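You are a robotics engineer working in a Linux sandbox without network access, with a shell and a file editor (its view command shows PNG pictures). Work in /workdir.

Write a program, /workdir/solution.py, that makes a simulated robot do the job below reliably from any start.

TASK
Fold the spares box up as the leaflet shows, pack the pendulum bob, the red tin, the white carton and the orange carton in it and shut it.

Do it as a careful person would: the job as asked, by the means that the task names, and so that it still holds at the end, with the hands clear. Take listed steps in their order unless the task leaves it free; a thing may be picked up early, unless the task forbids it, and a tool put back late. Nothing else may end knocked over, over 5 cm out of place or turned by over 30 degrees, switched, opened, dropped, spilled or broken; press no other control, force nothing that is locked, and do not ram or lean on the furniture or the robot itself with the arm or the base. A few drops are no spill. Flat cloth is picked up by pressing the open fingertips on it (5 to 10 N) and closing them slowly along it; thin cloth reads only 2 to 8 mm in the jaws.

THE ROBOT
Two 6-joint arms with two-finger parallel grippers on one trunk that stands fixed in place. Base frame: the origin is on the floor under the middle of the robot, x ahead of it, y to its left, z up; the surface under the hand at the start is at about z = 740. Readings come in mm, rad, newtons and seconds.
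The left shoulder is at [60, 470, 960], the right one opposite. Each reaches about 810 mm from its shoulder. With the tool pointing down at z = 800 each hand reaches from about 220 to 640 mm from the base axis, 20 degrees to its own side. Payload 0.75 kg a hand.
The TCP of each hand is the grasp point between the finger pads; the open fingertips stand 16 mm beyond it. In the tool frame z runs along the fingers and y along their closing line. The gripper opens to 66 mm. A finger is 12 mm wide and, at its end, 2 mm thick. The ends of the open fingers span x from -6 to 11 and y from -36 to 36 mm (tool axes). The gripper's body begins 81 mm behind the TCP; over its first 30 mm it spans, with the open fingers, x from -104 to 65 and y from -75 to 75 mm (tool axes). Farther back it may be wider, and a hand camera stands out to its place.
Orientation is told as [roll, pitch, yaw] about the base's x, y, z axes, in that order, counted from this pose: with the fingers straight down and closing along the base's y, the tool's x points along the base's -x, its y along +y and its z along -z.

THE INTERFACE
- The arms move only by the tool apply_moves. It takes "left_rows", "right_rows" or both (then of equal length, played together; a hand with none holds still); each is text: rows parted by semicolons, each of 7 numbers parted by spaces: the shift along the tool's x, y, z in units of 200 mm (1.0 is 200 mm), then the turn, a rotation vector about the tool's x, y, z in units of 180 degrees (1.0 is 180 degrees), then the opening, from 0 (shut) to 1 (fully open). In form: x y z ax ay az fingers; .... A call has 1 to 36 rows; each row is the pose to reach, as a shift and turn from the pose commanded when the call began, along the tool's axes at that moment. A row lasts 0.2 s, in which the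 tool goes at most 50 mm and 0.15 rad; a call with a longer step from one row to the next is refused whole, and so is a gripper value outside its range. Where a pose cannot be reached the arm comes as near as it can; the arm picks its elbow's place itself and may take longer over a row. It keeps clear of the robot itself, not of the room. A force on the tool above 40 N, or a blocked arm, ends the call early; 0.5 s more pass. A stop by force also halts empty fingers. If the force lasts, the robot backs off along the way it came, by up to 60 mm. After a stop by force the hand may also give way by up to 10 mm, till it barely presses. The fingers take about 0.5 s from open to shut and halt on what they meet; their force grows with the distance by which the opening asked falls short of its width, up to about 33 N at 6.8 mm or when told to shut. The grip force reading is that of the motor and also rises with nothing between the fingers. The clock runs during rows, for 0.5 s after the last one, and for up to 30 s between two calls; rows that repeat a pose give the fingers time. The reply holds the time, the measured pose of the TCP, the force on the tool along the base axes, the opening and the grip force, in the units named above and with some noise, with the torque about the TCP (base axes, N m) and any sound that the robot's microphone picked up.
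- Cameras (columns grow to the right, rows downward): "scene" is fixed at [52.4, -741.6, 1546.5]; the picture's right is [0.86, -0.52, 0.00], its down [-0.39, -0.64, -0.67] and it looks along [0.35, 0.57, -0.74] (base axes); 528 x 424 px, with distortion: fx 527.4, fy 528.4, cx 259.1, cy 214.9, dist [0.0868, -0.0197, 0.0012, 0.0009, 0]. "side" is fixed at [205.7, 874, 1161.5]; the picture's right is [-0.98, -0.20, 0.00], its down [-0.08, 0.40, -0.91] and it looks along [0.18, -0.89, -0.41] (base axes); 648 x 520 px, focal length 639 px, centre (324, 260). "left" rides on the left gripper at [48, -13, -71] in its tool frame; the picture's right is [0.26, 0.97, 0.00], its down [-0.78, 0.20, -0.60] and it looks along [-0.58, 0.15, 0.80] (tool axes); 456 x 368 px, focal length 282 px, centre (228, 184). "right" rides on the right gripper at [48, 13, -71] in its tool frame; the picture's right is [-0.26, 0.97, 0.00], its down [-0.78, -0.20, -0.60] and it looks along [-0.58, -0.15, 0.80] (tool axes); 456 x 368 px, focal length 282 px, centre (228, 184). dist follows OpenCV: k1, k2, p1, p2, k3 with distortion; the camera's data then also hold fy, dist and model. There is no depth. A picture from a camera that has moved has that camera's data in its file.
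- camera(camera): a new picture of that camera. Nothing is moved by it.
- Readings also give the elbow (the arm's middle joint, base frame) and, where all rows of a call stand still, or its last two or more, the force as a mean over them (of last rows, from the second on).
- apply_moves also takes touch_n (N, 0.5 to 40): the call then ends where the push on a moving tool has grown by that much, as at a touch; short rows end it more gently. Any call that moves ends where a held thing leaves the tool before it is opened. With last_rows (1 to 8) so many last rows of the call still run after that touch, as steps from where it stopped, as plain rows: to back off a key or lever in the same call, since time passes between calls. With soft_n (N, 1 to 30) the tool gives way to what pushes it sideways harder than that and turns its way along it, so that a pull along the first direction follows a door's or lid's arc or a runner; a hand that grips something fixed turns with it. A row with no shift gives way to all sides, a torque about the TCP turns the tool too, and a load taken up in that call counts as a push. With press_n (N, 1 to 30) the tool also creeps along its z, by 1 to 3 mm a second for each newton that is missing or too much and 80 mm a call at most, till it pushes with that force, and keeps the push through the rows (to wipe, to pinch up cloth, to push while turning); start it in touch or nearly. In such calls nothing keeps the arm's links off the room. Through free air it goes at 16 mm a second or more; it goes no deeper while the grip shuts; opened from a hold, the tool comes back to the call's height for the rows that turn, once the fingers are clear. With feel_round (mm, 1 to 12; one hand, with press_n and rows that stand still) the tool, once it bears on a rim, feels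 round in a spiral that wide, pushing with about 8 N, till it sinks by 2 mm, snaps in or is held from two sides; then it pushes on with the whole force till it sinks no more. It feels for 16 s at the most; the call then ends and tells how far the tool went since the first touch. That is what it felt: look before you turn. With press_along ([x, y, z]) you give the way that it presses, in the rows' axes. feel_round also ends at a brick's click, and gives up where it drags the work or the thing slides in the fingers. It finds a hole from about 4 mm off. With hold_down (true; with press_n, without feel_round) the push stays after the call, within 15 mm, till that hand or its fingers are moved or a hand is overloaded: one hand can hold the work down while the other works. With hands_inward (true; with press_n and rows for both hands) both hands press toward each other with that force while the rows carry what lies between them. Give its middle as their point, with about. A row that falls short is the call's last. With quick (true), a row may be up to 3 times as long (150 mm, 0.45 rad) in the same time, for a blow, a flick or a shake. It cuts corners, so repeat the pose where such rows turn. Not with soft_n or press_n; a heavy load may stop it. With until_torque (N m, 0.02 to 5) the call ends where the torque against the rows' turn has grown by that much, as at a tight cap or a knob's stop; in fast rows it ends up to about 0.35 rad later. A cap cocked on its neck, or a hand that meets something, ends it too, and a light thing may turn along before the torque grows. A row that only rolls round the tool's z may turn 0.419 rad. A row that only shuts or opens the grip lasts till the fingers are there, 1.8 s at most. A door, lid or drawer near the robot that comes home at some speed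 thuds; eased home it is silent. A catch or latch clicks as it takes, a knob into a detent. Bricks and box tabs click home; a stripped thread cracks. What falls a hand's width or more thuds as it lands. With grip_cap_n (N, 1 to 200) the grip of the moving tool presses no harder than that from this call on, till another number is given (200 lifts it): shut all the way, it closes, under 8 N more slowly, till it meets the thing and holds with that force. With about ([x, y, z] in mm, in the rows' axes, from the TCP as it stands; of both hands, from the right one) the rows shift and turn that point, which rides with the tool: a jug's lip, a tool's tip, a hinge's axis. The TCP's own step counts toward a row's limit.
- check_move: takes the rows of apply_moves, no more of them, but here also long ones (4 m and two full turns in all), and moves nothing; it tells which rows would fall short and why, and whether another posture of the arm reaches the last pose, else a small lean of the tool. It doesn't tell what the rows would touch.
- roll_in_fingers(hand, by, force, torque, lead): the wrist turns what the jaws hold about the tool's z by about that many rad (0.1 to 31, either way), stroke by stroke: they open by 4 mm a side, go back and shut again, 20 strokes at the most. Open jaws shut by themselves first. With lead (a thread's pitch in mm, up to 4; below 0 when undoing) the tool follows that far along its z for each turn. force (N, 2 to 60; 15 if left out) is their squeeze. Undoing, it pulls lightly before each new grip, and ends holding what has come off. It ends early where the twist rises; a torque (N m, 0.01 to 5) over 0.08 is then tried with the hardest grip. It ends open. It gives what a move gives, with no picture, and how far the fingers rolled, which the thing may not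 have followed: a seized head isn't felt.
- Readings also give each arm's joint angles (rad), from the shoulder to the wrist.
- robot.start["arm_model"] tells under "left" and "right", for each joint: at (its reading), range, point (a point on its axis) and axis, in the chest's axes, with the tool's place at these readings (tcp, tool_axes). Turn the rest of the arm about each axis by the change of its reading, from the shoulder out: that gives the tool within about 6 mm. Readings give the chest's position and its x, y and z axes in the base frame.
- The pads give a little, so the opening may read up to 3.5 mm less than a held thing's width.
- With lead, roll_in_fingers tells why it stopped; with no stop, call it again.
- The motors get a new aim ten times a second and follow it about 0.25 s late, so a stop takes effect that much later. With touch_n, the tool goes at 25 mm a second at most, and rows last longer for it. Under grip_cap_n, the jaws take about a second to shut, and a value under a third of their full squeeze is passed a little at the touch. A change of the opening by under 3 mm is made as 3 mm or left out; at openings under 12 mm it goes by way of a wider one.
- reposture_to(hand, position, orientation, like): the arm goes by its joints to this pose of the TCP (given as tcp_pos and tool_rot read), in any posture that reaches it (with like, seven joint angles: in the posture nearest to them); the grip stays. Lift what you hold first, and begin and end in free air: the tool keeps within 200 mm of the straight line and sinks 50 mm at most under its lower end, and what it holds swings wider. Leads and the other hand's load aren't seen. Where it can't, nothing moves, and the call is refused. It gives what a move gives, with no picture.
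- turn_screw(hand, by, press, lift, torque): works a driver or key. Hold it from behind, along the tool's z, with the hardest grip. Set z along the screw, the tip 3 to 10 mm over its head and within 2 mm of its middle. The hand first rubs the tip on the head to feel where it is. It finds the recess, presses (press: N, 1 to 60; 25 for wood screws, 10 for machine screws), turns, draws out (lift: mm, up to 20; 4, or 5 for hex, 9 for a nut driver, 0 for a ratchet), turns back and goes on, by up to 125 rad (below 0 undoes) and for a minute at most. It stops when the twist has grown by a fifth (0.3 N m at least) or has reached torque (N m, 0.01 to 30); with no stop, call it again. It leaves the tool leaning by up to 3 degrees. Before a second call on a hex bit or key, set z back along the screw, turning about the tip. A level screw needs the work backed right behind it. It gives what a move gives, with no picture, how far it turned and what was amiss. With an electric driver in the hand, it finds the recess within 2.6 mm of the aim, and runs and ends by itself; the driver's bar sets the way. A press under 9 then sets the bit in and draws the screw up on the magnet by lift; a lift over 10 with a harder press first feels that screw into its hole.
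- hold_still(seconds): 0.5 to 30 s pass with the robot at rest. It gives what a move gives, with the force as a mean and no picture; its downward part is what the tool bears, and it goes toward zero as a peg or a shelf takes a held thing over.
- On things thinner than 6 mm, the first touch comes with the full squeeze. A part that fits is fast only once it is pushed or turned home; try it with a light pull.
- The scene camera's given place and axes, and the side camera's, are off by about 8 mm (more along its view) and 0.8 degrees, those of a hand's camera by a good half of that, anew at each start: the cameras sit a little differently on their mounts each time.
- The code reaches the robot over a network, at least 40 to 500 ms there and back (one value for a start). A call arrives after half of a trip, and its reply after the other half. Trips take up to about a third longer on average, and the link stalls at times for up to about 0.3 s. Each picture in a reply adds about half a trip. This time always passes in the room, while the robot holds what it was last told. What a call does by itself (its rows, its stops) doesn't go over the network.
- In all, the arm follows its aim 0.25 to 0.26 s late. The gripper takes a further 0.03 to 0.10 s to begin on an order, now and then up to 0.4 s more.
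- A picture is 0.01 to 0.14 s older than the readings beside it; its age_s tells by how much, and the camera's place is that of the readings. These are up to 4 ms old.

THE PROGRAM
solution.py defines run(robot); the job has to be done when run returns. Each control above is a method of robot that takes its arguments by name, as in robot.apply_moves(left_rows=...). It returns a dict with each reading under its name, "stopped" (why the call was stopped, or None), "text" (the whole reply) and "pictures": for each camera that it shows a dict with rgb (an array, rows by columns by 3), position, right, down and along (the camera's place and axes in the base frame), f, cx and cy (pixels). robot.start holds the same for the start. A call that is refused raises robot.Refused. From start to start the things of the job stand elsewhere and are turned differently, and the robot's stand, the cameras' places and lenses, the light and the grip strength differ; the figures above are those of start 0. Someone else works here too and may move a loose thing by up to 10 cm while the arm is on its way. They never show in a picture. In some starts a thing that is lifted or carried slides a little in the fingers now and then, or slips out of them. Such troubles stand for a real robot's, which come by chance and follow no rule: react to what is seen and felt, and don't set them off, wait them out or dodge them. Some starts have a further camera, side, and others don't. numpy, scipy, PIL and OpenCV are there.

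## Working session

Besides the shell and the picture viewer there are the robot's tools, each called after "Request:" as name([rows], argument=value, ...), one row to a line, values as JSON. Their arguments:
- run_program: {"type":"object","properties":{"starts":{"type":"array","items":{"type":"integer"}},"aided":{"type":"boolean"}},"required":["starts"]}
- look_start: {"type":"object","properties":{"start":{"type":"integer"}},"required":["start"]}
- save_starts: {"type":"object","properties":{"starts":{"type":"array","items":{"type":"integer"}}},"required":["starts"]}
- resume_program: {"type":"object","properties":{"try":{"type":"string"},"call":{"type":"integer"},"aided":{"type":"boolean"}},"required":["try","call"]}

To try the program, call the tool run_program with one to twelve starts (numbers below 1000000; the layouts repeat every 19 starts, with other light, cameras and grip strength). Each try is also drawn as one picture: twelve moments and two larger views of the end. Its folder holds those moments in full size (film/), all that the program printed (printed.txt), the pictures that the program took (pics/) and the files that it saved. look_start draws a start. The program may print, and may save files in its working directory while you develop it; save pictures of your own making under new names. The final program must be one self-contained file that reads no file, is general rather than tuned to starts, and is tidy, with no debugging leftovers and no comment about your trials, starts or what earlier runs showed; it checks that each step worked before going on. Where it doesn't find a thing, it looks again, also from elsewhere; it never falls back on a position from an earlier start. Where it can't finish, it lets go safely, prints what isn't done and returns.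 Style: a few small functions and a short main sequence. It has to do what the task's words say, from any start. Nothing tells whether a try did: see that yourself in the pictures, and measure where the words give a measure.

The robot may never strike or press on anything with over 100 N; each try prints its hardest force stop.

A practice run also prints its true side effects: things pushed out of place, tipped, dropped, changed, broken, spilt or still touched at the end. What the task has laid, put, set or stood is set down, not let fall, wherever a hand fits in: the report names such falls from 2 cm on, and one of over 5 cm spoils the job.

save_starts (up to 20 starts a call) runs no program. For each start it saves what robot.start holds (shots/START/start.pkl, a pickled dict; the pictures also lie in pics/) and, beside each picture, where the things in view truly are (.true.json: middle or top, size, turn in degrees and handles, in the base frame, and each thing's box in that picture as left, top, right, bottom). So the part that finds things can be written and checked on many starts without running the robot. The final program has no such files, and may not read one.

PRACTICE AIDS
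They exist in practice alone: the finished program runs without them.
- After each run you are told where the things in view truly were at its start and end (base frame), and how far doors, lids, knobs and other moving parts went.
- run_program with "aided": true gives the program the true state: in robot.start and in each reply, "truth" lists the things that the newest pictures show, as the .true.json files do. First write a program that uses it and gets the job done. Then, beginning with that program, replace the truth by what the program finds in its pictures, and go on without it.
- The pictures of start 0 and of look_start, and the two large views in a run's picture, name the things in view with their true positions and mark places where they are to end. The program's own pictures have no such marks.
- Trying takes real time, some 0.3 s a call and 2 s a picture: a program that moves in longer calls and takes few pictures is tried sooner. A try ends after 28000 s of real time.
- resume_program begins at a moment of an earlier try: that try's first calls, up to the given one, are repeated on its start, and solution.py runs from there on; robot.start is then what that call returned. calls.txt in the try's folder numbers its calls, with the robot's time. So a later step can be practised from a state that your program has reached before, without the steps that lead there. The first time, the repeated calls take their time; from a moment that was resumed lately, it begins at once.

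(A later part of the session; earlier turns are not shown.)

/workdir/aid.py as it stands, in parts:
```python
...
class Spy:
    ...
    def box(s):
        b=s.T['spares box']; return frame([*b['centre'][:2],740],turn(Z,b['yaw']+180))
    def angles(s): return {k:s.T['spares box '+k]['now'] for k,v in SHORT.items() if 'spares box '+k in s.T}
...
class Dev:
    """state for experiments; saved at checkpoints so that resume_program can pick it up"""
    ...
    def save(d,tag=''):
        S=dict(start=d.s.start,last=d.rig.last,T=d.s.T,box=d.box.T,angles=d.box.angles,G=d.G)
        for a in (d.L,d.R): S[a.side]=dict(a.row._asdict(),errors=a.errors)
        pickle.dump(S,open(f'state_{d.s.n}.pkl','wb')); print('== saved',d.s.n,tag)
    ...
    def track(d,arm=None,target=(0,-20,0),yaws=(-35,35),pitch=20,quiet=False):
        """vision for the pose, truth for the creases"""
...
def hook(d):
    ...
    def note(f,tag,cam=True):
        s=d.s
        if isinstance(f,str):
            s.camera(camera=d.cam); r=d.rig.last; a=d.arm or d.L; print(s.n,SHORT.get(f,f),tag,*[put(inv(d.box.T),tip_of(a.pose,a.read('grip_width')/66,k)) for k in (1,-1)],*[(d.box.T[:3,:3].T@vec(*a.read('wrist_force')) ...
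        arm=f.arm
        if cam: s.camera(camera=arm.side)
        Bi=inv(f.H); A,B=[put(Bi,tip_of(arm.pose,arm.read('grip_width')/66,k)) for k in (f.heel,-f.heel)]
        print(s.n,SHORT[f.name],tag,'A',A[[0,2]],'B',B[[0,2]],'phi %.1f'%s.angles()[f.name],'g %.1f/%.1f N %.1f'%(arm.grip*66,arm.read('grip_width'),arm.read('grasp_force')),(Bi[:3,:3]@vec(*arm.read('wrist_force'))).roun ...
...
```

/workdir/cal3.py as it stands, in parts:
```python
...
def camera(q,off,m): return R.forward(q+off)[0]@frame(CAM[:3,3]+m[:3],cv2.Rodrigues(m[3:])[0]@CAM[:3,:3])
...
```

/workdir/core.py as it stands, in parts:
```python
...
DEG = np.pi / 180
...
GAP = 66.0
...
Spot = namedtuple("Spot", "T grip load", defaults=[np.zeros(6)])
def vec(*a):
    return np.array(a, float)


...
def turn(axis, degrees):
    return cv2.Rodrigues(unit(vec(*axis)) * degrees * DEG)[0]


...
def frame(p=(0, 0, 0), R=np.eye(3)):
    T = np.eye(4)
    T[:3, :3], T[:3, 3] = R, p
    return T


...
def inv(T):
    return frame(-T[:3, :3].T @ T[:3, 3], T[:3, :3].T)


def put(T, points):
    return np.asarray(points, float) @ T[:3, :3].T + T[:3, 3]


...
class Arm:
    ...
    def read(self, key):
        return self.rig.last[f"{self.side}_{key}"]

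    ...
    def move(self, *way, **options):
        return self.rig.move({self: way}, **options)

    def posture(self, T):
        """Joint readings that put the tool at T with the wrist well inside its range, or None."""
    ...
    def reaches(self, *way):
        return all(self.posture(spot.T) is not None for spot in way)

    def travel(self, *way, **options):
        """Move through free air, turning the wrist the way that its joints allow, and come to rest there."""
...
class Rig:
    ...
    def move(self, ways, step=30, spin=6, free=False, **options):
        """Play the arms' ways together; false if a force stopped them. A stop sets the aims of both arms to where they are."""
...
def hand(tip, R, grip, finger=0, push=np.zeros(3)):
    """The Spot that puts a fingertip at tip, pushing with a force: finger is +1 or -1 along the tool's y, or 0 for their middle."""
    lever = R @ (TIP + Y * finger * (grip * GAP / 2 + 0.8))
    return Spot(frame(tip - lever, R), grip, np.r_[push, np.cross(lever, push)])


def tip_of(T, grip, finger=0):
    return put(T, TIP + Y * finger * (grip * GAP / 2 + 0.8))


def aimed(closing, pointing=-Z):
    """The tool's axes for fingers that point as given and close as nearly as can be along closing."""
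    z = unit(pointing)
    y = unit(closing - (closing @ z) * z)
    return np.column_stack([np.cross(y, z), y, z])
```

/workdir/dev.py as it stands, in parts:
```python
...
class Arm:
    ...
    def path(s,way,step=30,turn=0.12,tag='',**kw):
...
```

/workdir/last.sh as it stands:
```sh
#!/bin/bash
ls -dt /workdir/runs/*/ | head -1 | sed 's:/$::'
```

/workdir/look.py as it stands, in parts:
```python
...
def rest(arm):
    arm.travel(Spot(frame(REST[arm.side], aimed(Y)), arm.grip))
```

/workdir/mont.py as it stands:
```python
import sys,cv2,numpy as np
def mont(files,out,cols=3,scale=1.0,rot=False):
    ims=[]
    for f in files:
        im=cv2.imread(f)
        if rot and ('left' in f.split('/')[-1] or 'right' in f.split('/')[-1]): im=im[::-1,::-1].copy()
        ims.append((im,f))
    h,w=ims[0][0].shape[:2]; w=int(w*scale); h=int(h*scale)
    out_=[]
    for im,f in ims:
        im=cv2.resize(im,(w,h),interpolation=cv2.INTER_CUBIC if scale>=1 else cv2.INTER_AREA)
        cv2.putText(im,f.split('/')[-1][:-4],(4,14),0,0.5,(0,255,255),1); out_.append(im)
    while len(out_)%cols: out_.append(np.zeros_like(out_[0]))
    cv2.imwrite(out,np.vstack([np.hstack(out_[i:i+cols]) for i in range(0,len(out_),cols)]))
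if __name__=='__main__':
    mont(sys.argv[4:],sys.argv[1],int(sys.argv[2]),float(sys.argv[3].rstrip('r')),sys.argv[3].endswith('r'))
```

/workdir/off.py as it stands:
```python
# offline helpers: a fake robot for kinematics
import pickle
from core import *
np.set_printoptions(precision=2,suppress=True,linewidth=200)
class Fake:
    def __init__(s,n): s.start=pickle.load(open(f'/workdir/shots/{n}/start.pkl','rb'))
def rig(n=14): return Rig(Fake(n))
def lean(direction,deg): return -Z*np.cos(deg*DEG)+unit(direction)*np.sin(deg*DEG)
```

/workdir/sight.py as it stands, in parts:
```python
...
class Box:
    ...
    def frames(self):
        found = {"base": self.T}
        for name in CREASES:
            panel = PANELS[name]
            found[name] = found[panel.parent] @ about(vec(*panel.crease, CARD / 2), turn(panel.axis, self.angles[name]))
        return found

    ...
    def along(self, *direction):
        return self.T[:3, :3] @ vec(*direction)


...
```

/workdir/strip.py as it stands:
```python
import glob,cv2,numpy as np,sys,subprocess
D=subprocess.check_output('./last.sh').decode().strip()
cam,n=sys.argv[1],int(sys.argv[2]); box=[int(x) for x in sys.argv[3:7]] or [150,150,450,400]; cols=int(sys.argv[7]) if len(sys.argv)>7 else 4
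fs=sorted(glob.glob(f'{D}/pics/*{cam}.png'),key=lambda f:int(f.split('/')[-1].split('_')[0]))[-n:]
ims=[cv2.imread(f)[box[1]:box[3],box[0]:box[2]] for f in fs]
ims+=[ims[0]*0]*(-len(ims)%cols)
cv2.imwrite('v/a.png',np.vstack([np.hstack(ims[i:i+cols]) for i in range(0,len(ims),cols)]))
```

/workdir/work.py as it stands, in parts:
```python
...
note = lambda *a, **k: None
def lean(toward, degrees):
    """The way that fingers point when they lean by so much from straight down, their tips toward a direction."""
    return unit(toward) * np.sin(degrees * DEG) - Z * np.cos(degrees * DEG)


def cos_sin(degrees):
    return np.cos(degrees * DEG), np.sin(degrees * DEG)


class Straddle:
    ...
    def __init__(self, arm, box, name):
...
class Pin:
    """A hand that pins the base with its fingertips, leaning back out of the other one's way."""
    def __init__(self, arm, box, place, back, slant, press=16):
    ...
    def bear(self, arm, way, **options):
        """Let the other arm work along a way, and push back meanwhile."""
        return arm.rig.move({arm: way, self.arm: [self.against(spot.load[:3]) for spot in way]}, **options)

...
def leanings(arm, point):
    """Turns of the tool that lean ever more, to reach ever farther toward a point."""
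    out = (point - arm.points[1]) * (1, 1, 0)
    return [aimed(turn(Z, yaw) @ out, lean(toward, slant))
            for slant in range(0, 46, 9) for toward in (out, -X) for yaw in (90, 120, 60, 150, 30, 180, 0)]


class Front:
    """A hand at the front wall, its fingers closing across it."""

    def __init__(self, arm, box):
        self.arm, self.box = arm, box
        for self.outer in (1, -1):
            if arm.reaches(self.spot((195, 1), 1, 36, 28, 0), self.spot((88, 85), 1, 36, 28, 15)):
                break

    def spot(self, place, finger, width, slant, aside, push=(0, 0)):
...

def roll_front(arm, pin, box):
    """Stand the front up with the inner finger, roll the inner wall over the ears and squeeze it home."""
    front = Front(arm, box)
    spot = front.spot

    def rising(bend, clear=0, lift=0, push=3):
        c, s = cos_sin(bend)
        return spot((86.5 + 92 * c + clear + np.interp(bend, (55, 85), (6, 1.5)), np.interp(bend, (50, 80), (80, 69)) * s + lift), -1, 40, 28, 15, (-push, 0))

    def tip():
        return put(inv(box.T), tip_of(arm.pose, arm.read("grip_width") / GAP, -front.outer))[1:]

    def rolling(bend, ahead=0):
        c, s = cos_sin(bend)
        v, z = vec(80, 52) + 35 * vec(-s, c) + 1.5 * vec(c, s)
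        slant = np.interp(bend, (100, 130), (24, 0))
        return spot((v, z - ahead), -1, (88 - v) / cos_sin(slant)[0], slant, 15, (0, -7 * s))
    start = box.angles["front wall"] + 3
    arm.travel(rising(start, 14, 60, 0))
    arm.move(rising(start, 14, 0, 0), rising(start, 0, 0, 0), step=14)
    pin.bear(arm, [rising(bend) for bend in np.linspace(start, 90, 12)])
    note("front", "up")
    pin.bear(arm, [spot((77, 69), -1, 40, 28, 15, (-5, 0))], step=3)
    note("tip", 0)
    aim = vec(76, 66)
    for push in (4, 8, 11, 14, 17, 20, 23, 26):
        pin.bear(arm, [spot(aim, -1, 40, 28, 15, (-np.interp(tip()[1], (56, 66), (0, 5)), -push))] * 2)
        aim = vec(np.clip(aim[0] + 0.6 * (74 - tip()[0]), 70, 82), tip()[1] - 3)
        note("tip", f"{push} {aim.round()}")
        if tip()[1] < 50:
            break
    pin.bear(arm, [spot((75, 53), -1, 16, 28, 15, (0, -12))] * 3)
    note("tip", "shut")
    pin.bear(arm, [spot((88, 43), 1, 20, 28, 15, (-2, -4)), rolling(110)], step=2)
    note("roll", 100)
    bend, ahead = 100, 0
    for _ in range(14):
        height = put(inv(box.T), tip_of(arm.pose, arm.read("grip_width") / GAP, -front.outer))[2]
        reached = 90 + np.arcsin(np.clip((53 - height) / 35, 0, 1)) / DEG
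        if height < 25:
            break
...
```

Request:
resume_program(try="057_start14", call=369, aided=true)

```text
start 14: the program ran to its end; ended at 672 s after 6 calls; force stops 0; side effects: wp front is still touched; wp inner is still touched; wp left side is still touched; picture: runs/062_start14/film.png
truly, at the start (base frame, mm): spares box middle [365.0, -130.0, 741.0], turned 171.0 degrees; pendulum bob middle [343.0, 99.0, 749.0], turned -134.0 degrees; spares box inside top [365.0, -131.0, 743.0], turned 171.0 degrees; red tin middle [439.0, 160.0, 749.0], turned 12.0 degrees; white carton middle [322.0, 244.0, 749.0], turned 73.0 degrees; orange carton middle [583.0, -30.0, 750.0], turned -1.0 degrees; spares box right side middle [255.0, -112.0, 741.0], turned to 0.0 degrees (shut 90.0, open 0.0); spares box back wall middle [348.0, -240.0, 741.0], turned to -0.0 degrees (shut 90.0, open 0.0); spares box front wall middle [382.0, -20.0, 741.0], turned to -0.0 degrees (shut 90.0, open 0.0); spares box right back ear middle [238.0, -222.0, 741.0], turned to 0.0 degrees (shut 90.0, open 0.0); spares box left side middle [475.0, -147.0, 741.0], turned to 0.0 degrees (shut 90.0, open 0.0); spares box right front ear middle [273.0, -1.0, 741.0], turned to -0.0 degrees (shut 90.0, open 0.0); spares box wall top middle [387.0, 8.0, 741.0], turned to -0.0 degrees (shut 90.0, open 0.0); spares box left back ear middle [458.0, -256.0, 741.0], turned to 0.0 degrees (shut 90.0, open 0.0); spares box inner wall middle [391.0, 35.0, 741.0], turned to 0.0 degrees (shut 90.0, open 0.0); spares box left front ear middle [492.0, -36.0, 741.0], turned to -0.0 degrees (shut 90.0, open 0.0)
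truly, at the end (base frame, mm): spares box middle [405.0, -97.0, 742.0], turned -175.0 degrees; pendulum bob middle [343.0, 110.0, 749.0], turned -132.0 degrees; spares box inside top [405.0, -99.0, 743.0], turned -175.0 degrees; red tin middle [439.0, 160.0, 749.0], turned 12.0 degrees; white carton middle [322.0, 244.0, 749.0], turned 73.0 degrees; orange carton middle [583.0, -30.0, 750.0], turned -1.0 degrees; spares box inner wall middle [397.0, -17.0, 770.0], turned to 120.1 degrees (shut 90.0, open 0.0); spares box front wall middle [397.0, -11.0, 767.0], turned to 90.5 degrees (shut 90.0, open 0.0); spares box wall top middle [397.0, -14.0, 793.0], turned to 59.3 degrees (shut 90.0, open 0.0); spares box left side middle [492.0, -88.0, 766.0], turned to 87.7 degrees (shut 90.0, open 0.0); spares box left front ear middle [455.0, -8.0, 767.0], turned to 90.0 degrees (shut 90.0, open 0.0); spares box left back ear middle [473.0, -178.0, 767.0], turned to 81.4 degrees (shut 90.0, open 0.0); spares box right side middle [318.0, -105.0, 767.0], turned to 87.8 degrees (shut 90.0, open 0.0); spares box back wall middle [415.0, -208.0, 742.0], turned to 0.1 degrees (shut 90.0, open 0.0); spares box right back ear middle [329.0, -215.0, 767.0], turned to 0.9 degrees (shut 90.0, open 0.0); spares box lid middle [425.0, -313.0, 742.0], turned to -0.1 degrees (shut 90.0, open 0.0)
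truly, parts that move: spares box right side turns from 90 (shut) to 0 (open) degrees: 0 at the start, 0 to 87.8 on the way, 87.8 at the end; spares box back wall turns from 90 (shut) to 0 (open) degrees: -0 at the start, -0.2 to 0.1 on the way, 0.1 at the end; spares box front wall turns from 90 (shut) to 0 (open) degrees: -0 at the start, -0 to 90.6 on the way, 90.5 at the end; spares box right back ear turns from 90 (shut) to 0 (open) degrees: 0 at the start, 0 to 0.9 on the way, 0.9 at the end; spares box left side turns from 90 (shut) to 0 (open) degrees: 0 at the start, 0 to 87.7 on the way, 87.7 at the end; spares box right front ear turns from 90 (shut) to 0 (open) degrees: -0 at the start, -0 to 90 on the way, 90 at the end; spares box wall top turns from 90 (shut) to 0 (open) degrees: -0 at the start, -0 to 59.3 on the way, 59.3 at the end; spares box left back ear turns from 90 (shut) to 0 (open) degrees: 0 at the start, 0 to 81.4 on the way, 81.4 at the end
```

```bash
cd /workdir; cat $(./last.sh)/log.txt; python3 mont.py v/a.png 2 1.6 $(./last.sh)/pics/*right.png
```

```text
375 x 0 [13.5 97.1 15.9] [13.7 87.4 15.8] [ 10 -16  -5] [-2 -2 20] gL 8.1 30.5 box 405 -97 5 | F=90.5 T=59.3 I=120.1 RS=87.8 LS=87.7  
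```

View /workdir/v/a.png

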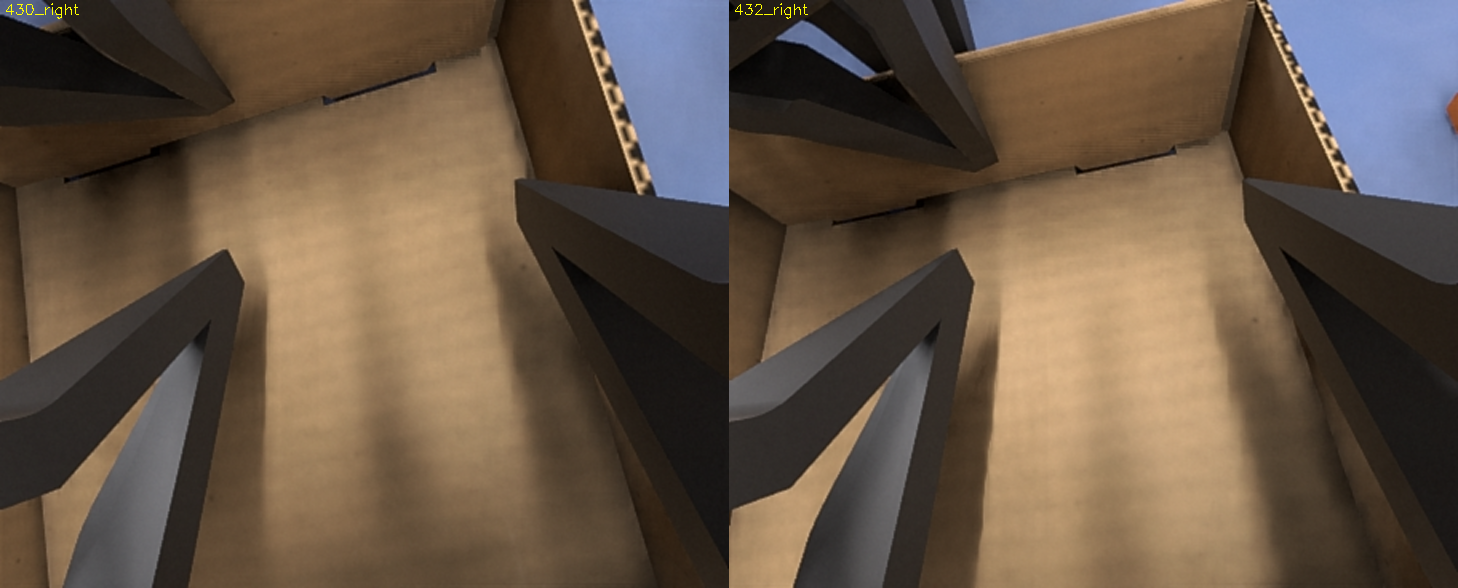

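```bash
cd /workdir; cat > solution.py <<'E'
import sys; sys.path.insert(0,'/workdir')
from aid import *
from work import *
import work
@guard
def run(s):
    d=Dev(s,('057_start14',369)); R,L=d.R,d.L; hook(d); s.hide=('RB','LB','LF','RF'); n=work.note
    d.box=Box(d.G@s.box(),d.box.angles); b=d.box
    spot=Front(L,d.box).spot
    def sh(u,w,g=None): 
        p=spot((87.5,20),1,w,0,15); return p._replace(T=frame(b.along(u,0,0))@p.T,grip=p.grip if g is None else g)
    L.move(sh(0,18),sh(0,18),sh(-45,18),sh(-45,18),sh(-45,10),sh(-45,10),step=6); n('moved',0)
    L.move(sh(-45,10,0),sh(-45,10,0),grip_cap_n=10);n('moved',0)
    R.move(Spot(frame(Z*80)@R.pose,R.grip),free=True)
    d.box=b=Box(d.G@s.box(),d.box.angles)
    Rr=aimed(b.along(1,0,0),lean(b.along(0,1,0),35)); Rr=min((Rr,Rr@turn(Z,180)),key=lambda a:-a[2,0])
    top=lambda z,f=0:hand(b.at(50,84,z),Rr,0,0,-Z*f)
    d.arm=R
    R.travel(top(80)); R.move(top(58),top(58),step=5); n('at',0)
    for f in (5,10,15,20,25,30,35):
        R.move(top(56,f),top(56,f)); n('press',f); print(d.rig.last['text'][-100:] if f==35 else '',end='')
    d.save(); s.camera(camera='right'); s.camera(camera='scene')
    R.move(top(80)); n('off',0)
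    L.move(sh(-45,10,0.4),sh(-45,10,0.4),grip_cap_n=200); n('open',0)
    L.move(Spot(frame(Z*80)@L.pose,0.4)); n('up',0); d.save()
E
```

```text
(no output)
```

Request:
resume_program(try="057_start14", call=369, aided=true)

```text
start 14: the program ran to its end; ended at 691 s after 30 calls; force stops 0; side effects: wp front is still touched; wp inner is still touched; picture: runs/063_start14/film.png
truly, at the start (base frame, mm): spares box middle [365.0, -130.0, 741.0], turned 171.0 degrees; pendulum bob middle [343.0, 99.0, 749.0], turned -134.0 degrees; spares box inside top [365.0, -131.0, 743.0], turned 171.0 degrees; red tin middle [439.0, 160.0, 749.0], turned 12.0 degrees; white carton middle [322.0, 244.0, 749.0], turned 73.0 degrees; orange carton middle [583.0, -30.0, 750.0], turned -1.0 degrees; spares box right side middle [255.0, -112.0, 741.0], turned to 0.0 degrees (shut 90.0, open 0.0); spares box back wall middle [348.0, -240.0, 741.0], turned to -0.0 degrees (shut 90.0, open 0.0); spares box front wall middle [382.0, -20.0, 741.0], turned to -0.0 degrees (shut 90.0, open 0.0); spares box right back ear middle [238.0, -222.0, 741.0], turned to 0.0 degrees (shut 90.0, open 0.0); spares box left side middle [475.0, -147.0, 741.0], turned to 0.0 degrees (shut 90.0, open 0.0); spares box right front ear middle [273.0, -1.0, 741.0], turned to -0.0 degrees (shut 90.0, open 0.0); spares box wall top middle [387.0, 8.0, 741.0], turned to -0.0 degrees (shut 90.0, open 0.0); spares box left back ear middle [458.0, -256.0, 741.0], turned to 0.0 degrees (shut 90.0, open 0.0); spares box inner wall middle [391.0, 35.0, 741.0], turned to 0.0 degrees (shut 90.0, open 0.0); spares box left front ear middle [492.0, -36.0, 741.0], turned to -0.0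 degrees (shut 90.0, open 0.0)
truly, at the end (base frame, mm): spares box middle [373.0, -98.0, 795.0], turned -173.0 degrees; pendulum bob middle [343.0, 110.0, 749.0], turned -132.0 degrees; red tin middle [439.0, 160.0, 749.0], turned 12.0 degrees; white carton middle [322.0, 244.0, 749.0], turned 73.0 degrees; orange carton middle [583.0, -30.0, 750.0], turned -1.0 degrees; spares box inner wall middle [379.0, -28.0, 830.0], turned to 101.2 degrees (shut 90.0, open 0.0); spares box wall top middle [384.0, -12.0, 847.0], turned to 46.9 degrees (shut 90.0, open 0.0); spares box front wall middle [374.0, -11.0, 822.0], turned to 87.4 degrees (shut 90.0, open 0.0); spares box left side middle [462.0, -88.0, 783.0], turned to 88.0 degrees (shut 90.0, open 0.0); spares box right side middle [303.0, -108.0, 853.0], turned to 88.0 degrees (shut 90.0, open 0.0); spares box left back ear middle [447.0, -178.0, 790.0], turned to 81.4 degrees (shut 90.0, open 0.0); spares box back wall middle [385.0, -208.0, 791.0], turned to 1.9 degrees (shut 90.0, open 0.0); spares box right back ear middle [315.0, -218.0, 847.0], turned to 0.9 degrees (shut 90.0, open 0.0); spares box lid middle [398.0, -313.0, 790.0], turned to 1.2 degrees (shut 90.0, open 0.0); spares box left lid wing middle [490.0, -305.0, 750.0], turned to 0.8 degrees (shut 90.0, open 0.0); spares box right lid wing middle [306.0, -328.0, 831.0], turned to 0.7 degrees (shut 90.0, open 0.0)
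truly, parts that move: spares box right side turns from 90 (shut) to 0 (open) degrees: 0 at the start, 0 to 88.2 on the way, 88 at the end; spares box back wall turns from 90 (shut) to 0 (open) degrees: -0 at the start, -1 to 1.9 on the way, 1.9 at the end; spares box front wall turns from 90 (shut) to 0 (open) degrees: -0 at the start, -0 to 90.6 on the way, 87.4 at the end; spares box right back ear turns from 90 (shut) to 0 (open) degrees: 0 at the start, 0 to 0.9 on the way, 0.9 at the end; spares box left side turns from 90 (shut) to 0 (open) degrees: 0 at the start, 0 to 88.2 on the way, 88 at the end; spares box right front ear turns from 90 (shut) to 0 (open) degrees: -0 at the start, -0 to -0 on the way, -0 at the end; spares box wall top turns from 90 (shut) to 0 (open) degrees: -0 at the start, -0 to 65.4 on the way, 46.9 at the end; spares box left back ear turns from 90 (shut) to 0 (open) degrees: 0 at the start, 0 to 81.4 on the way, 81.4 at the end
```

```bash
cd /workdir; cat $(./last.sh)/log.txt; python3 mont.py v/a.png 2 1.2 $(./last.sh)/pics/*right.png $(./last.sh)/pics/*scene.png
```

```text
371 moved 0 [-34.6  87.5  21.9] [-34.5  75.6  22. ] [  9 -17  -1] [-2  2 11] gL 10.3 11.4 box 387 -106 4 | F=90.6 T=52.7 I=122.9 RS=87.7 LS=87.8  
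373 moved 0 [-35.   88.   21.3] [-34.9  77.2  21.3] [  8 -16  -1] [-2  1 12] gL 9.2 7.9 box 387 -106 4 | F=90.5 T=56.4 I=121.3 RS=87.8 LS=87.9  
377 at 0 [51.4 84.2 57.9] [49.8 84.2 57.9] [  5 -12   0] [0 0 5] gL 8.1 20.3 box 384 -106 4 | F=90.5 T=59.0 I=120.4 RS=87.9 LS=87.9  
379 press 5 [51.  84.9 57.9] [49.4 84.9 57.9] [ 4 -9  0] [-8 -6  9] gL 8.1 20.0 box 384 -106 4 t1 z742 | F=90.5 T=59.2 I=120.2 RS=87.9 LS=87.9  
381 press 10 [51.9 85.2 58. ] [50.3 85.2 58. ] [ 5 -9  1] [ 3  1 12] gL 8.1 20.3 box 384 -105 4 t1 z743 | F=90.5 T=59.4 I=120.0 RS=87.9 LS=88.0  
383 press 15 [51.9 85.2 58. ] [50.3 85.2 58. ] [ 4 -9  0] [-2 -2 15] gL 8.1 19.7 box 384 -105 4 t1 z742 | F=90.5 T=59.6 I=119.8 RS=88.0 LS=88.0  
385 press 20 [51.5 84.5 57.5] [49.9 84.5 57.5] [ 4 -9  1] [-5 -3 20] gL 8.1 19.9 box 384 -105 4 | F=90.5 T=59.9 I=119.5 RS=88.0 LS=88.0  
387 press 25 [51.1 85.3 57.6] [49.5 85.3 57.5] [ 4 -8 -1] [ 9  6 27] gL 8.1 20.0 box 384 -105 4 | F=90.5 T=60.4 I=119.1 RS=88.0 LS=88.0  
389 press 30 [51.1 85.4 57.6] [49.5 85.3 57.5] [ 4 -8  0] [ 3  3 33] gL 8.1 20.2 box 384 -105 3 | F=90.5 T=60.8 I=118.7 RS=88.0 LS=88.0  
391 press 35 [51.2 85.  57.3] [49.6 85.  57.3] [ 3 -7  0] [ 0  1 38] gL 8.4 20.8 box 384 -105 3 | F=90.4 T=63.0 I=116.7 RS=88.1 LS=88.1  
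 position: [-0.3, 0.1, 959.8]
chest axes: [[1.0, 0.0, 0.0004], [0.0, 1.0, 0.0], [-0.0004, 0.0, 1.0]]== saved 391 
395 off 0 [53.  82.3 78.4] [51.4 82.3 78.4] [ 3 -5  0] [-2  0 -7] gL 8.4 20.8 box 383 -105 3 | F=90.2 T=65.4 I=114.4 RS=88.2 LS=88.2  
397 open 0 [53.  82.3 78.4] [51.4 82.3 78.4] [-6 16  4] [ 4  3 -7] gL 26.7 1.2 box 382 -100 3 | F=87.9 T=50.3 I=101.9 RS=88.0 LS=88.0  
399 up 0 [53.6 82.  79.5] [52.  82.  79.5] [ 1 -2 -8] [ 4  3 -6] gL 26.7 1.8 box 373 -98 7 t24 z795 | F=87.4 T=46.9 I=101.3 RS=88.0 LS=88.0 B=1.9 LID=1.2  
== saved 399 
```

```bash
cd /workdir
cat >> work.py <<'E'


def crease_top(arm, box):
    """Clamp the inner wall and the wall's top flat, and bend them over the front wall's end."""
    front = Front(arm, box, ((130, 25), -1, 5, -40, 0))

    def spot(bend, inside, width, tilt, lift=0, press=0):
        c, s = cos_sin(bend)
        place = vec(86.5, 1.5 + lift) + (49 - inside) * vec(c, s) + 1.5 * vec(-s, c)
        return front.spot(place, -1, width, -tilt, 0, (0, -press))
    start = box.angles["front wall"]
    arm.travel(spot(start, 10, 62, 5, 75))
    arm.move(spot(start, 10, 62, 5, 8), spot(start, 10, 62, 5), step=14)
    note("top", "down")
    arm.move(*[spot(start - 5 * t, 10 - 3 * t, 62 - 50 * t, 5, 0, 2) for t in np.linspace(0, 1, 10)])
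    note("top", "narrow")
    low = min(start - 10, 25)
    arm.move(*[spot(start - 5 + (low - start + 5) * t, 7 - 5 * t, 12 - 3 * t, 5 + 10 * t, 0, 4) for t in np.linspace(0, 1, 5)])
    note("top", "low")
    arm.move(*[spot(low, 1.5, 4.6, 15, 0, 4)._replace(grip=0)] * 4)
    note("top", "clamp")
    for tilt in (25, 35, 45):
        arm.move(spot(low, 1.5, 4.6, tilt, 0, 5)._replace(grip=0), spin=3)
        note("top", tilt)
    arm.rig.robot.hold_still(seconds=20)
    note("top", "held")
    arm.move(spot(low + 5, 1.5, 4.6, 15)._replace(grip=0), spot(low + 5, 8, 30, 10, 5), spin=3)
    note("top", "open")
    arm.move(spot(low + 5, 8, 30, 10, 90), free=True)
E
python3 - <<'E'
s=open('/workdir/work.py').read()
s=s.replace('''    def __init__(self, arm, box):
        self.arm, self.box = arm, box
        for self.outer in (1, -1):
            if arm.reaches(self.spot((195, 1), 1, 36, 28, 0), self.spot((88, 85), 1, 36, 28, 15)):
                break
''','''    def __init__(self, arm, box, trial=((88, 85), 1, 36, 28, 15)):
        self.arm, self.box, twists = arm, box, {}
        for self.outer in (1, -1):
            q = arm.posture(self.spot(*trial).T)
            twists[self.outer] = 9 if q is None else abs(q[5])
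        self.outer = min(twists, key=twists.get)
''')
open('/workdir/work.py','w').write(s)
s=open('/workdir/aid.py').read()
s=s.replace("'gL',d.L.read('grip_width'),d.L.read('grasp_force')","'g',a.read('grip_width'),a.read('grasp_force')").replace("r.get('sound') or ''","*[r[k] for k in r if 'sound' in k or 'heard' in k]")
open('/workdir/aid.py','w').write(s)
E
cat > solution.py <<'E'
import sys; sys.path.insert(0,'/workdir')
from aid import *
from work import *
import work
@guard
def run(s):
    d=Dev(s,('055_start14',346)); R,L=d.R,d.L; hook(d); s.hide=('RB','LB'); n=work.note
    R.move(Spot(frame(Z*80)@R.pose,R.grip),free=True); rest(L)
    d.track(R,target=(0,90,0)); d.arm=R
    crease_top(R,d.box)
    d.track(R,target=(0,90,0)); d.save()
E
```

```text
(no output)
```

Request:
resume_program(try="055_start14", call=346, aided=true)

```text
start 14: the program ran to its end; ended at 688 s after 30 calls; force stops 0; side effects: none; picture: runs/064_start14/film.png
truly, at the start (base frame, mm): spares box middle [365.0, -130.0, 741.0], turned 171.0 degrees; pendulum bob middle [343.0, 99.0, 749.0], turned -134.0 degrees; spares box inside top [365.0, -131.0, 743.0], turned 171.0 degrees; red tin middle [439.0, 160.0, 749.0], turned 12.0 degrees; white carton middle [322.0, 244.0, 749.0], turned 73.0 degrees; orange carton middle [583.0, -30.0, 750.0], turned -1.0 degrees; spares box right side middle [255.0, -112.0, 741.0], turned to 0.0 degrees (shut 90.0, open 0.0); spares box back wall middle [348.0, -240.0, 741.0], turned to -0.0 degrees (shut 90.0, open 0.0); spares box front wall middle [382.0, -20.0, 741.0], turned to -0.0 degrees (shut 90.0, open 0.0); spares box right back ear middle [238.0, -222.0, 741.0], turned to 0.0 degrees (shut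 90.0, open 0.0); spares box left side middle [475.0, -147.0, 741.0], turned to 0.0 degrees (shut 90.0, open 0.0); spares box right front ear middle [273.0, -1.0, 741.0], turned to -0.0 degrees (shut 90.0, open 0.0); spares box wall top middle [387.0, 8.0, 741.0], turned to -0.0 degrees (shut 90.0, open 0.0); spares box left back ear middle [458.0, -256.0, 741.0], turned to 0.0 degrees (shut 90.0, open 0.0); spares box inner wall middle [391.0, 35.0, 741.0], turned to 0.0 degrees (shut 90.0, open 0.0); spares box left front ear middle [492.0, -36.0, 741.0], turned to -0.0 degrees (shut 90.0, open 0.0)
truly, at the end (base frame, mm): spares box middle [391.0, -107.0, 741.0], turned -179.0 degrees; pendulum bob middle [343.0, 110.0, 749.0], turned -132.0 degrees; spares box inside top [392.0, -109.0, 743.0], turned -179.0 degrees; red tin middle [439.0, 160.0, 749.0], turned 12.0 degrees; white carton middle [322.0, 244.0, 749.0], turned 73.0 degrees; orange carton middle [583.0, -30.0, 750.0], turned -1.0 degrees; spares box inner wall middle [388.0, 17.0, 798.0], turned to 11.3 degrees (shut 90.0, open 0.0); spares box right front ear middle [328.0, -21.0, 770.0], turned to 80.8 degrees (shut 90.0, open 0.0); spares box right side middle [302.0, -109.0, 766.0], turned to 82.4 degrees (shut 90.0, open 0.0); pendulum spider middle [452.0, 330.0, 765.0], turned -92.0 degrees; spares box wall top middle [388.0, 21.0, 771.0], turned to 56.8 degrees (shut 90.0, open 0.0); spares box left front ear middle [452.0, -16.0, 771.0], turned to 77.8 degrees (shut 90.0, open 0.0); spares box front wall middle [389.0, 0.0, 755.0], turned to 31.9 degrees (shut 90.0, open 0.0); spares box left side middle [482.0, -105.0, 766.0], turned to 80.2 degrees (shut 90.0, open 0.0); spares box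 left back ear middle [458.0, -193.0, 770.0], turned to 81.2 degrees (shut 90.0, open 0.0); spares box right back ear middle [305.0, -220.0, 766.0], turned to 0.9 degrees (shut 90.0, open 0.0)
truly, parts that move: spares box right side turns from 90 (shut) to 0 (open) degrees: 0 at the start, 0 to 82.4 on the way, 82.4 at the end; spares box back wall turns from 90 (shut) to 0 (open) degrees: -0 at the start, -0.4 to 0.1 on the way, 0 at the end; spares box front wall turns from 90 (shut) to 0 (open) degrees: -0 at the start, -0 to 41.9 on the way, 31.9 at the end; spares box right back ear turns from 90 (shut) to 0 (open) degrees: 0 at the start, 0 to 0.9 on the way, 0.9 at the end; spares box left side turns from 90 (shut) to 0 (open) degrees: 0 at the start, 0 to 80.2 on the way, 80.2 at the end; spares box right front ear turns from 90 (shut) to 0 (open) degrees: -0 at the start, -0 to 81.4 on the way, 80.8 at the end; spares box wall top turns from 90 (shut) to 0 (open) degrees: -0 at the start, -0 to 104.2 on the way, 56.8 at the end; spares box left back ear turns from 90 (shut) to 0 (open) degrees: 0 at the start, 0 to 81.5 on the way, 81.2 at the end
```

```bash
cd /workdir; cat $(./last.sh)/log.txt; python3 strip.py side 12
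```

```text
352 track [-1.8 -1.7 -0.   0.  -0.  -0.3] 202 {'F': 1.1, 'T': -0.8, 'I': -0.8, 'RS': -0.5, 'LS': -1.1, 'RF': -0.0, 'LF': 0.6, 'LB': -0.0} box 391 -109 2 | F=41.5 T=1.3 I=14.6 RS=82.4 LS=80.1 RF=81.4 LF=77.9
355 top down [  0.4 174.3  33.4] [  1.  112.   28.1] [ 4 -5 -1] [2 4 5] g 61.0 0.0 box 391 -109 2 | F=41.5 T=1.3 I=14.6 RS=82.4 LS=80.1 RF=81.4 LF=77.9 
357 top narrow [ -1.9 135.1  33.7] [ -1.8 122.3  32.5] [ 5 -4 -2] [13 19  1] g 11.3 1.3 box 391 -107 2 | F=39.8 T=13.9 I=34.1 RS=82.4 LS=80.1 RF=81.0 LF=77.5 
359 top low [ -1.8 137.6  25.8] [ -1.7 126.3  22.9] [ 4 -3 -1] [10 16  1] g 10.0 11.2 box 391 -107 2 | F=27.3 T=47.5 I=24.9 RS=82.4 LS=80.1 RF=81.0 LF=77.5 
361 top clamp [ -1.6 134.6  24.9] [ -1.5 130.4  23.8] [ 3 -4 -1] [ 7 11  0] g 2.7 32.8 box 391 -109 2 | F=24.2 T=68.0 I=18.3 RS=82.4 LS=80.1 RF=80.9 LF=77.4 
363 top 25 [ -3.2 132.5  22. ] [ -3.2 128.6  20.2] [ 4 -3 -1] [11 14  0] g 2.7 32.9 box 391 -112 3 | F=19.7 T=83.5 I=16.7 RS=82.4 LS=80.1 RF=80.9 LF=77.4 
365 top 35 [ -2.4 130.3  20.3] [ -2.4 127.   18. ] [ 3 -3  0] [ 9 11  0] g 2.4 33.1 box 392 -113 3 | F=18.0 T=96.0 I=15.7 RS=82.4 LS=80.1 RF=80.9 LF=77.4 
367 top 45 [ -2.5 130.3  22.4] [ -2.5 127.5  19.6] [ 3 -3 -1] [4 4 4] g 2.4 32.9 box 391 -113 3 | F=19.8 T=103.2 I=15.3 RS=82.4 LS=80.1 RF=80.9 LF=79.1 
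369 top held [ -2.5 130.3  22.4] [ -2.5 127.5  19.6] [ 3 -3 -1] [4 4 4] g 2.4 32.9 box 391 -114 3 | F=19.9 T=104.2 I=14.4 RS=82.4 LS=80.1 RF=80.8 LF=79.7 
371 top open [ -0.6 149.9  33.7] [ -0.4 120.6  28.6] [ 1 -1  0] [-12 -17   2] g 28.1 0.0 box 391 -112 2 | F=31.0 T=61.5 I=11.4 RS=82.4 LS=80.2 RF=80.8 LF=77.8 
376 track [-0.3 -0.4  0.2  0.  -0.   0.5] 256 {'F': -1.2, 'T': 0.3, 'I': 1.5, 'RS': -1.4, 'LS': -0.5, 'RF': 0.0, 'LF': 1.2, 'LB': -1.6} box 391 -107 1 | F=31.9 T=56.8 I=11.3 RS=82.4 LS=80.2 RF=80.8 LF=77.8
== saved 376 
```

```bash
cd /workdir; python3 - <<'E'
s=open('work.py').read()
a=s.index('def roll_front'); b=s.index('def crease_top')
s=s[:a]+'''def roll_front(arm, pin, box):
    """Stand the front wall up with the outer finger, roll the inner wall over the ears with the inner one and squeeze it home."""
    front = Front(arm, box)
    spot = front.spot

    def rolling(bend, ahead=0):
        c, s = cos_sin(bend)
        v, z = vec(80, 53) + 36 * vec(-s, c) + 1.5 * vec(c, s)
        slant = np.interp(bend, (90, 130), (30, 0))
        return spot((v, z - ahead), -1, (88 - v) / cos_sin(slant)[0], slant, 15, (0, -6 * s))
    corner = 86.5 + 49 * cos_sin(box.angles["front wall"])[0]
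    arm.travel(spot((corner + 16, 125), -1, 52, 35, 15))
    arm.move(spot((corner + 16, 66), -1, 52, 35, 15), step=14)
    for way in ((corner, 67), (90, 68)), ((75, 66), (62, 63)), ((46, 60), (46, 60)):
        pin.bear(arm, [spot(place, -1, 52, 35, 15, (-3, -1)) for place in way], step=4)
        note("front", way[-1])
    bend, ahead = 90, 0
    for _ in range(14):
        height = put(inv(box.T), tip_of(arm.pose, arm.read("grip_width") / GAP, -front.outer))[2]
        reached = 90 + np.arcsin(np.clip((54 - height) / 36, 0, 1)) / DEG
        if height < 24:
            break
        ahead = np.clip(ahead + (3 if reached < bend - 4 else -1), 0, 14)
        bend = reached + 12
        pin.bear(arm, [rolling(bend, ahead)], step=5, spin=3)
        note("roll", f"{reached:.0f} {ahead}")
    way = [spot((88, 20), 1, width, 0, 15, (0, -3)) for width in np.linspace(arm.grip * GAP, 0, 8)]
    for k in range(0, 8, 2):
        arm.move(*way[k:k + 2])
        note("roll", "squeeze")


'''+s[b:]
open('work.py','w').write(s)
E
cat > solution.py <<'E'
import sys; sys.path.insert(0,'/workdir')
from aid import *
from work import *
import work
@guard
def run(s):
    d=Dev(s,('064_start14',376)); R,L=d.R,d.L; hook(d); s.hide=('RB','LB'); n=work.note
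    pin=Pin(R,d.box,(0,-35),(0,-1),30); d.track(L,target=(0,90,0))
    roll_front(L,pin,d.box); d.save()
    spot=Front(L,d.box).spot
    for f in (15,):
        L.move(spot((88,20),1,0,0,15,(0,-f)),step=3); n('down',f)
    L.move(spot((84,20),0,10,0,15),spot((80,20),0,40,0,15),step=3); n('open',f)
    L.move(spot((80,20),0,66,0,15),step=3); n('open',f)
    d.save(); s.camera(camera='side'); s.camera(camera='scene')
E
```

```text
(no output)
```

Request:
resume_program(try="064_start14", call=376, aided=true)

```text
start 14: the program ran to its end; ended at 737 s after 42 calls; force stops 0; side effects: wp is still touched; picture: runs/065_start14/film.png
truly, at the start (base frame, mm): spares box middle [365.0, -130.0, 741.0], turned 171.0 degrees; pendulum bob middle [343.0, 99.0, 749.0], turned -134.0 degrees; spares box inside top [365.0, -131.0, 743.0], turned 171.0 degrees; red tin middle [439.0, 160.0, 749.0], turned 12.0 degrees; white carton middle [322.0, 244.0, 749.0], turned 73.0 degrees; orange carton middle [583.0, -30.0, 750.0], turned -1.0 degrees; spares box right side middle [255.0, -112.0, 741.0], turned to 0.0 degrees (shut 90.0, open 0.0); spares box back wall middle [348.0, -240.0, 741.0], turned to -0.0 degrees (shut 90.0, open 0.0); spares box front wall middle [382.0, -20.0, 741.0], turned to -0.0 degrees (shut 90.0, open 0.0); spares box right back ear middle [238.0, -222.0, 741.0], turned to 0.0 degrees (shut 90.0, open 0.0); spares box left side middle [475.0, -147.0, 741.0], turned to 0.0 degrees (shut 90.0, open 0.0); spares box right front ear middle [273.0, -1.0, 741.0], turned to -0.0 degrees (shut 90.0, open 0.0); spares box wall top middle [387.0, 8.0, 741.0], turned to -0.0 degrees (shut 90.0, open 0.0); spares box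 left back ear middle [458.0, -256.0, 741.0], turned to 0.0 degrees (shut 90.0, open 0.0); spares box inner wall middle [391.0, 35.0, 741.0], turned to 0.0 degrees (shut 90.0, open 0.0); spares box left front ear middle [492.0, -36.0, 741.0], turned to -0.0 degrees (shut 90.0, open 0.0)
truly, at the end (base frame, mm): spares box middle [390.0, -105.0, 741.0], turned -178.0 degrees; pendulum bob middle [343.0, 110.0, 749.0], turned -132.0 degrees; spares box inside top [390.0, -107.0, 743.0], turned -178.0 degrees; red tin middle [439.0, 160.0, 749.0], turned 12.0 degrees; white carton middle [322.0, 244.0, 749.0], turned 73.0 degrees; orange carton middle [583.0, -30.0, 750.0], turned -1.0 degrees; spares box inner wall middle [387.0, -25.0, 767.0], turned to 98.4 degrees (shut 90.0, open 0.0); spares box front wall middle [387.0, -18.0, 766.0], turned to 89.5 degrees (shut 90.0, open 0.0); spares box wall top middle [387.0, -22.0, 791.0], turned to 80.6 degrees (shut 90.0, open 0.0); spares box left front ear middle [445.0, -19.0, 767.0], turned to 89.6 degrees (shut 90.0, open 0.0); spares box back wall middle [395.0, -216.0, 741.0], turned to 0.1 degrees (shut 90.0, open 0.0); spares box left back ear middle [454.0, -190.0, 767.0], turned to 81.1 degrees (shut 90.0, open 0.0); spares box left side middle [477.0, -102.0, 766.0], turned to 88.7 degrees (shut 90.0, open 0.0); spares box right side middle [303.0, -109.0, 766.0], turned to 88.7 degrees (shut 90.0, open 0.0); spares box right back ear middle [308.0, -219.0, 766.0], turned to 0.9 degrees (shut 90.0, open 0.0); spares box lid middle [399.0, -322.0, 742.0], turned to -0.1 degrees (shut 90.0, open 0.0)
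truly, parts that move: spares box right side turns from 90 (shut) to 0 (open) degrees: 0 at the start, 0 to 90.1 on the way, 88.7 at the end; spares box back wall turns from 90 (shut) to 0 (open) degrees: -0 at the start, -0.4 to 0.1 on the way, 0.1 at the end; spares box front wall turns from 90 (shut) to 0 (open) degrees: -0 at the start, -0 to 91.2 on the way, 89.5 at the end; spares box right back ear turns from 90 (shut) to 0 (open) degrees: 0 at the start, 0 to 0.9 on the way, 0.9 at the end; spares box left side turns from 90 (shut) to 0 (open) degrees: 0 at the start, 0 to 90 on the way, 88.7 at the end; spares box right front ear turns from 90 (shut) to 0 (open) degrees: -0 at the start, -0 to 106.4 on the way, 89.6 at the end; spares box wall top turns from 90 (shut) to 0 (open) degrees: -0 at the start, -0 to 104.2 on the way, 80.6 at the end; spares box left back ear turns from 90 (shut) to 0 (open) degrees: 0 at the start, 0 to 81.5 on the way, 81.1 at the end
```

```bash
cd /workdir; cat $(./last.sh)/log.txt; python3 strip.py side 12
```

```text
382 track [ 1.2 -1.5 -0.7 -0.  -0.   0.3] 420 {'F': -2.4, 'T': 1.5, 'I': 1.8, 'RS': -2.0, 'LS': 0.6, 'RF': -0.0, 'LF': -1.1, 'LB': 0.8} box 391 -107 1 | F=31.9 T=56.8 I~11.3 RS=82.4 LS=80.2 RF=80.8 LF=77.8
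386 front (90, 68) [  6.3 128.2  43.8] [-2.1 85.5 73.3] [-7 10  4] [-3 -3 11] g 51.0 0.1 box 392 -107 1 | F=55.1 T=67.6 I=15.6 RS=81.7 LS=78.9 RF=81.9 LF=80.0 
388 front (62, 63) [  7.5 101.6  39.3] [-0.7 58.5 68.9] [-8 11  5] [-3 -4 12] g 51.3 0.5 box 392 -107 1 | F=70.8 T=72.1 I=17.3 RS=80.8 LS=78.8 RF=87.7 LF=92.2 
390 front (46, 60) [ 9.5 88.6 35.3] [ 1.6 45.2 65.1] [-10  14   6] [-2 -2 12] g 51.6 2.0 box 392 -107 1 | F=88.2 T=63.3 I=16.6 RS=81.6 LS=80.3 RF=103.8 LF=107.8 
392 roll 90 0 [ 7.2 88.4 36.4] [ 3.3 45.2 52.7] [-5 11  8] [-4 -1 12] g 44.8 0.8 box 392 -107 1 | F=91.2 T=69.7 I=24.9 RS=87.0 LS=87.3 RF=106.4 LF=108.9 
394 roll 92 3 [ 7.1 88.3 35.7] [ 3.4 44.8 50.7] [-8 15 12] [-2  0 12] g 44.6 0.0 box 392 -107 1 | F=91.2 T=69.5 I=27.2 RS=87.5 LS=87.8 RF=106.4 LF=109.0 
396 roll 95 6 [ 7.3 87.4 34.9] [ 4.2 43.3 48.2] [-8 13 12] [-3 -1 12] g 44.6 0.1 box 392 -107 1 | F=91.2 T=70.2 I=31.8 RS=88.8 LS=88.8 RF=105.9 LF=105.9 
398 roll 99 9 [ 3.5 90.1 22.1] [ 1.1 47.8 32. ] [-7 13  5] [-3 -2 13] g 41.9 0.6 box 392 -107 1 | F=88.1 T=96.7 I=28.9 RS=90.0 LS=90.0 RF=89.9 LF=89.5 
401 roll 128 8 [ 3.2 88.6 22.3] [ 3.5 56.5 22.3] [-3  5  6] [ 1  0 14] g 30.5 2.1 box 392 -107 1 | F=88.6 T=97.6 I=48.1 RS=90.1 LS=90.0 RF=89.5 LF=89.5 
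404 roll squeeze [ 2.9 88.8 18.7] [ 3.3 63.7 18.6] [  8 -14  -5] [ 1 -1 16] g 23.5 2.9 box 392 -107 1 | F=88.7 T=97.3 I=59.8 RS=90.1 LS=90.0 RF=89.5 LF=89.5 
406 roll squeeze [ 3.5 88.7 19.7] [ 3.9 68.6 19.9] [  9 -16   0] [-2  0 16] g 18.6 14.8 box 392 -107 1 | F=88.6 T=87.1 I=76.4 RS=89.7 LS=89.7 RF=89.5 LF=89.5 
408 roll squeeze [ 2.1 89.2 20.5] [ 2.5 74.1 20.7] [ 15 -25   0] [ 0 -1 15] g 13.5 21.4 box 391 -106 2 | F=89.1 T=73.5 I=98.0 RS=89.2 LS=89.3 RF=89.6 LF=89.6 
410 roll squeeze [ 1.2 90.  21. ] [ 1.3 80.  21.1] [ 13 -25  -1] [-1  0 14] g 8.4 22.4 box 390 -105 2 | F=89.8 T=73.6 I=106.7 RS=88.5 LS=88.5 RF=89.6 LF=89.6 
== saved 410 
412 down 15 [ 1.  90.5 20.1] [ 1.1 80.5 20.1] [-1  5  8] [ 0  1 15] g 8.4 22.7 box 390 -105 2 | F=89.8 T=73.8 I=106.4 RS=88.5 LS=88.5 RF=89.6 LF=89.6 
414 open 15 [ -0.6 101.1  19.7] [-0.6 60.9 19.3] [-10  18   3] [-1  0 16] g 38.6 0.0 box 390 -105 2 | F=89.5 T=80.6 I=98.5 RS=88.7 LS=88.7 RF=89.6 LF=89.6  click, click
416 open 15 [ -0.4 113.9  20.4] [-0.5 47.8 19.7] [-6 12  3] [-1  0 15] g 64.5 0.1 box 390 -105 2 | F=89.5 T=80.6 I=98.4 RS=88.7 LS=88.7 RF=89.6 LF=89.6 
== saved 416 
```

```bash
cd /workdir
python3 - <<'E'
from off import *
from work import *
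r=rig(14); R=r.right
for c in ((385,-168),(390,-105)):
  box=Box(frame((*c,740),turn(Z,2)),{'right side':85,'right back ear':0})
  name='right back ear'; point=(-132,-127); start=0; goal=150; back=100
  def spot(bend, clear=0, lift=0, push=0):
        T = Box(box.T, {**box.angles, name: bend}).frames()[name]
        top = put(T, (*point, 1.5 - 10 - clear))
        return hand(top + Rr[:, 2] * 18 + Z * lift, Rr, 0, 0, T[:3, 2] * push)
  for k,Rr in enumerate(leanings(R, put(box.frames()[name], (*point, 0)))):
        way = [spot(bend, push=1.5) for bend in np.linspace(start, goal, int(goal - start) // 7 + 3)]
        ok=[R.reaches(s) for s in (spot(start, 16, 60), spot(start, 16), *way[::3], way[-1], spot(back, 0, 70))]
        if k<8 or all(ok): print(k,Rr[:,2],Rr[:,1],''.join('.x'[not o] for o in ok))
        if all(ok): break
E
```

```text
0 [ 0.  0. -1.] [-0.59  0.81  0.  ] ............
0 [ 0.  0. -1.] [-0.7   0.72  0.  ] ............
```

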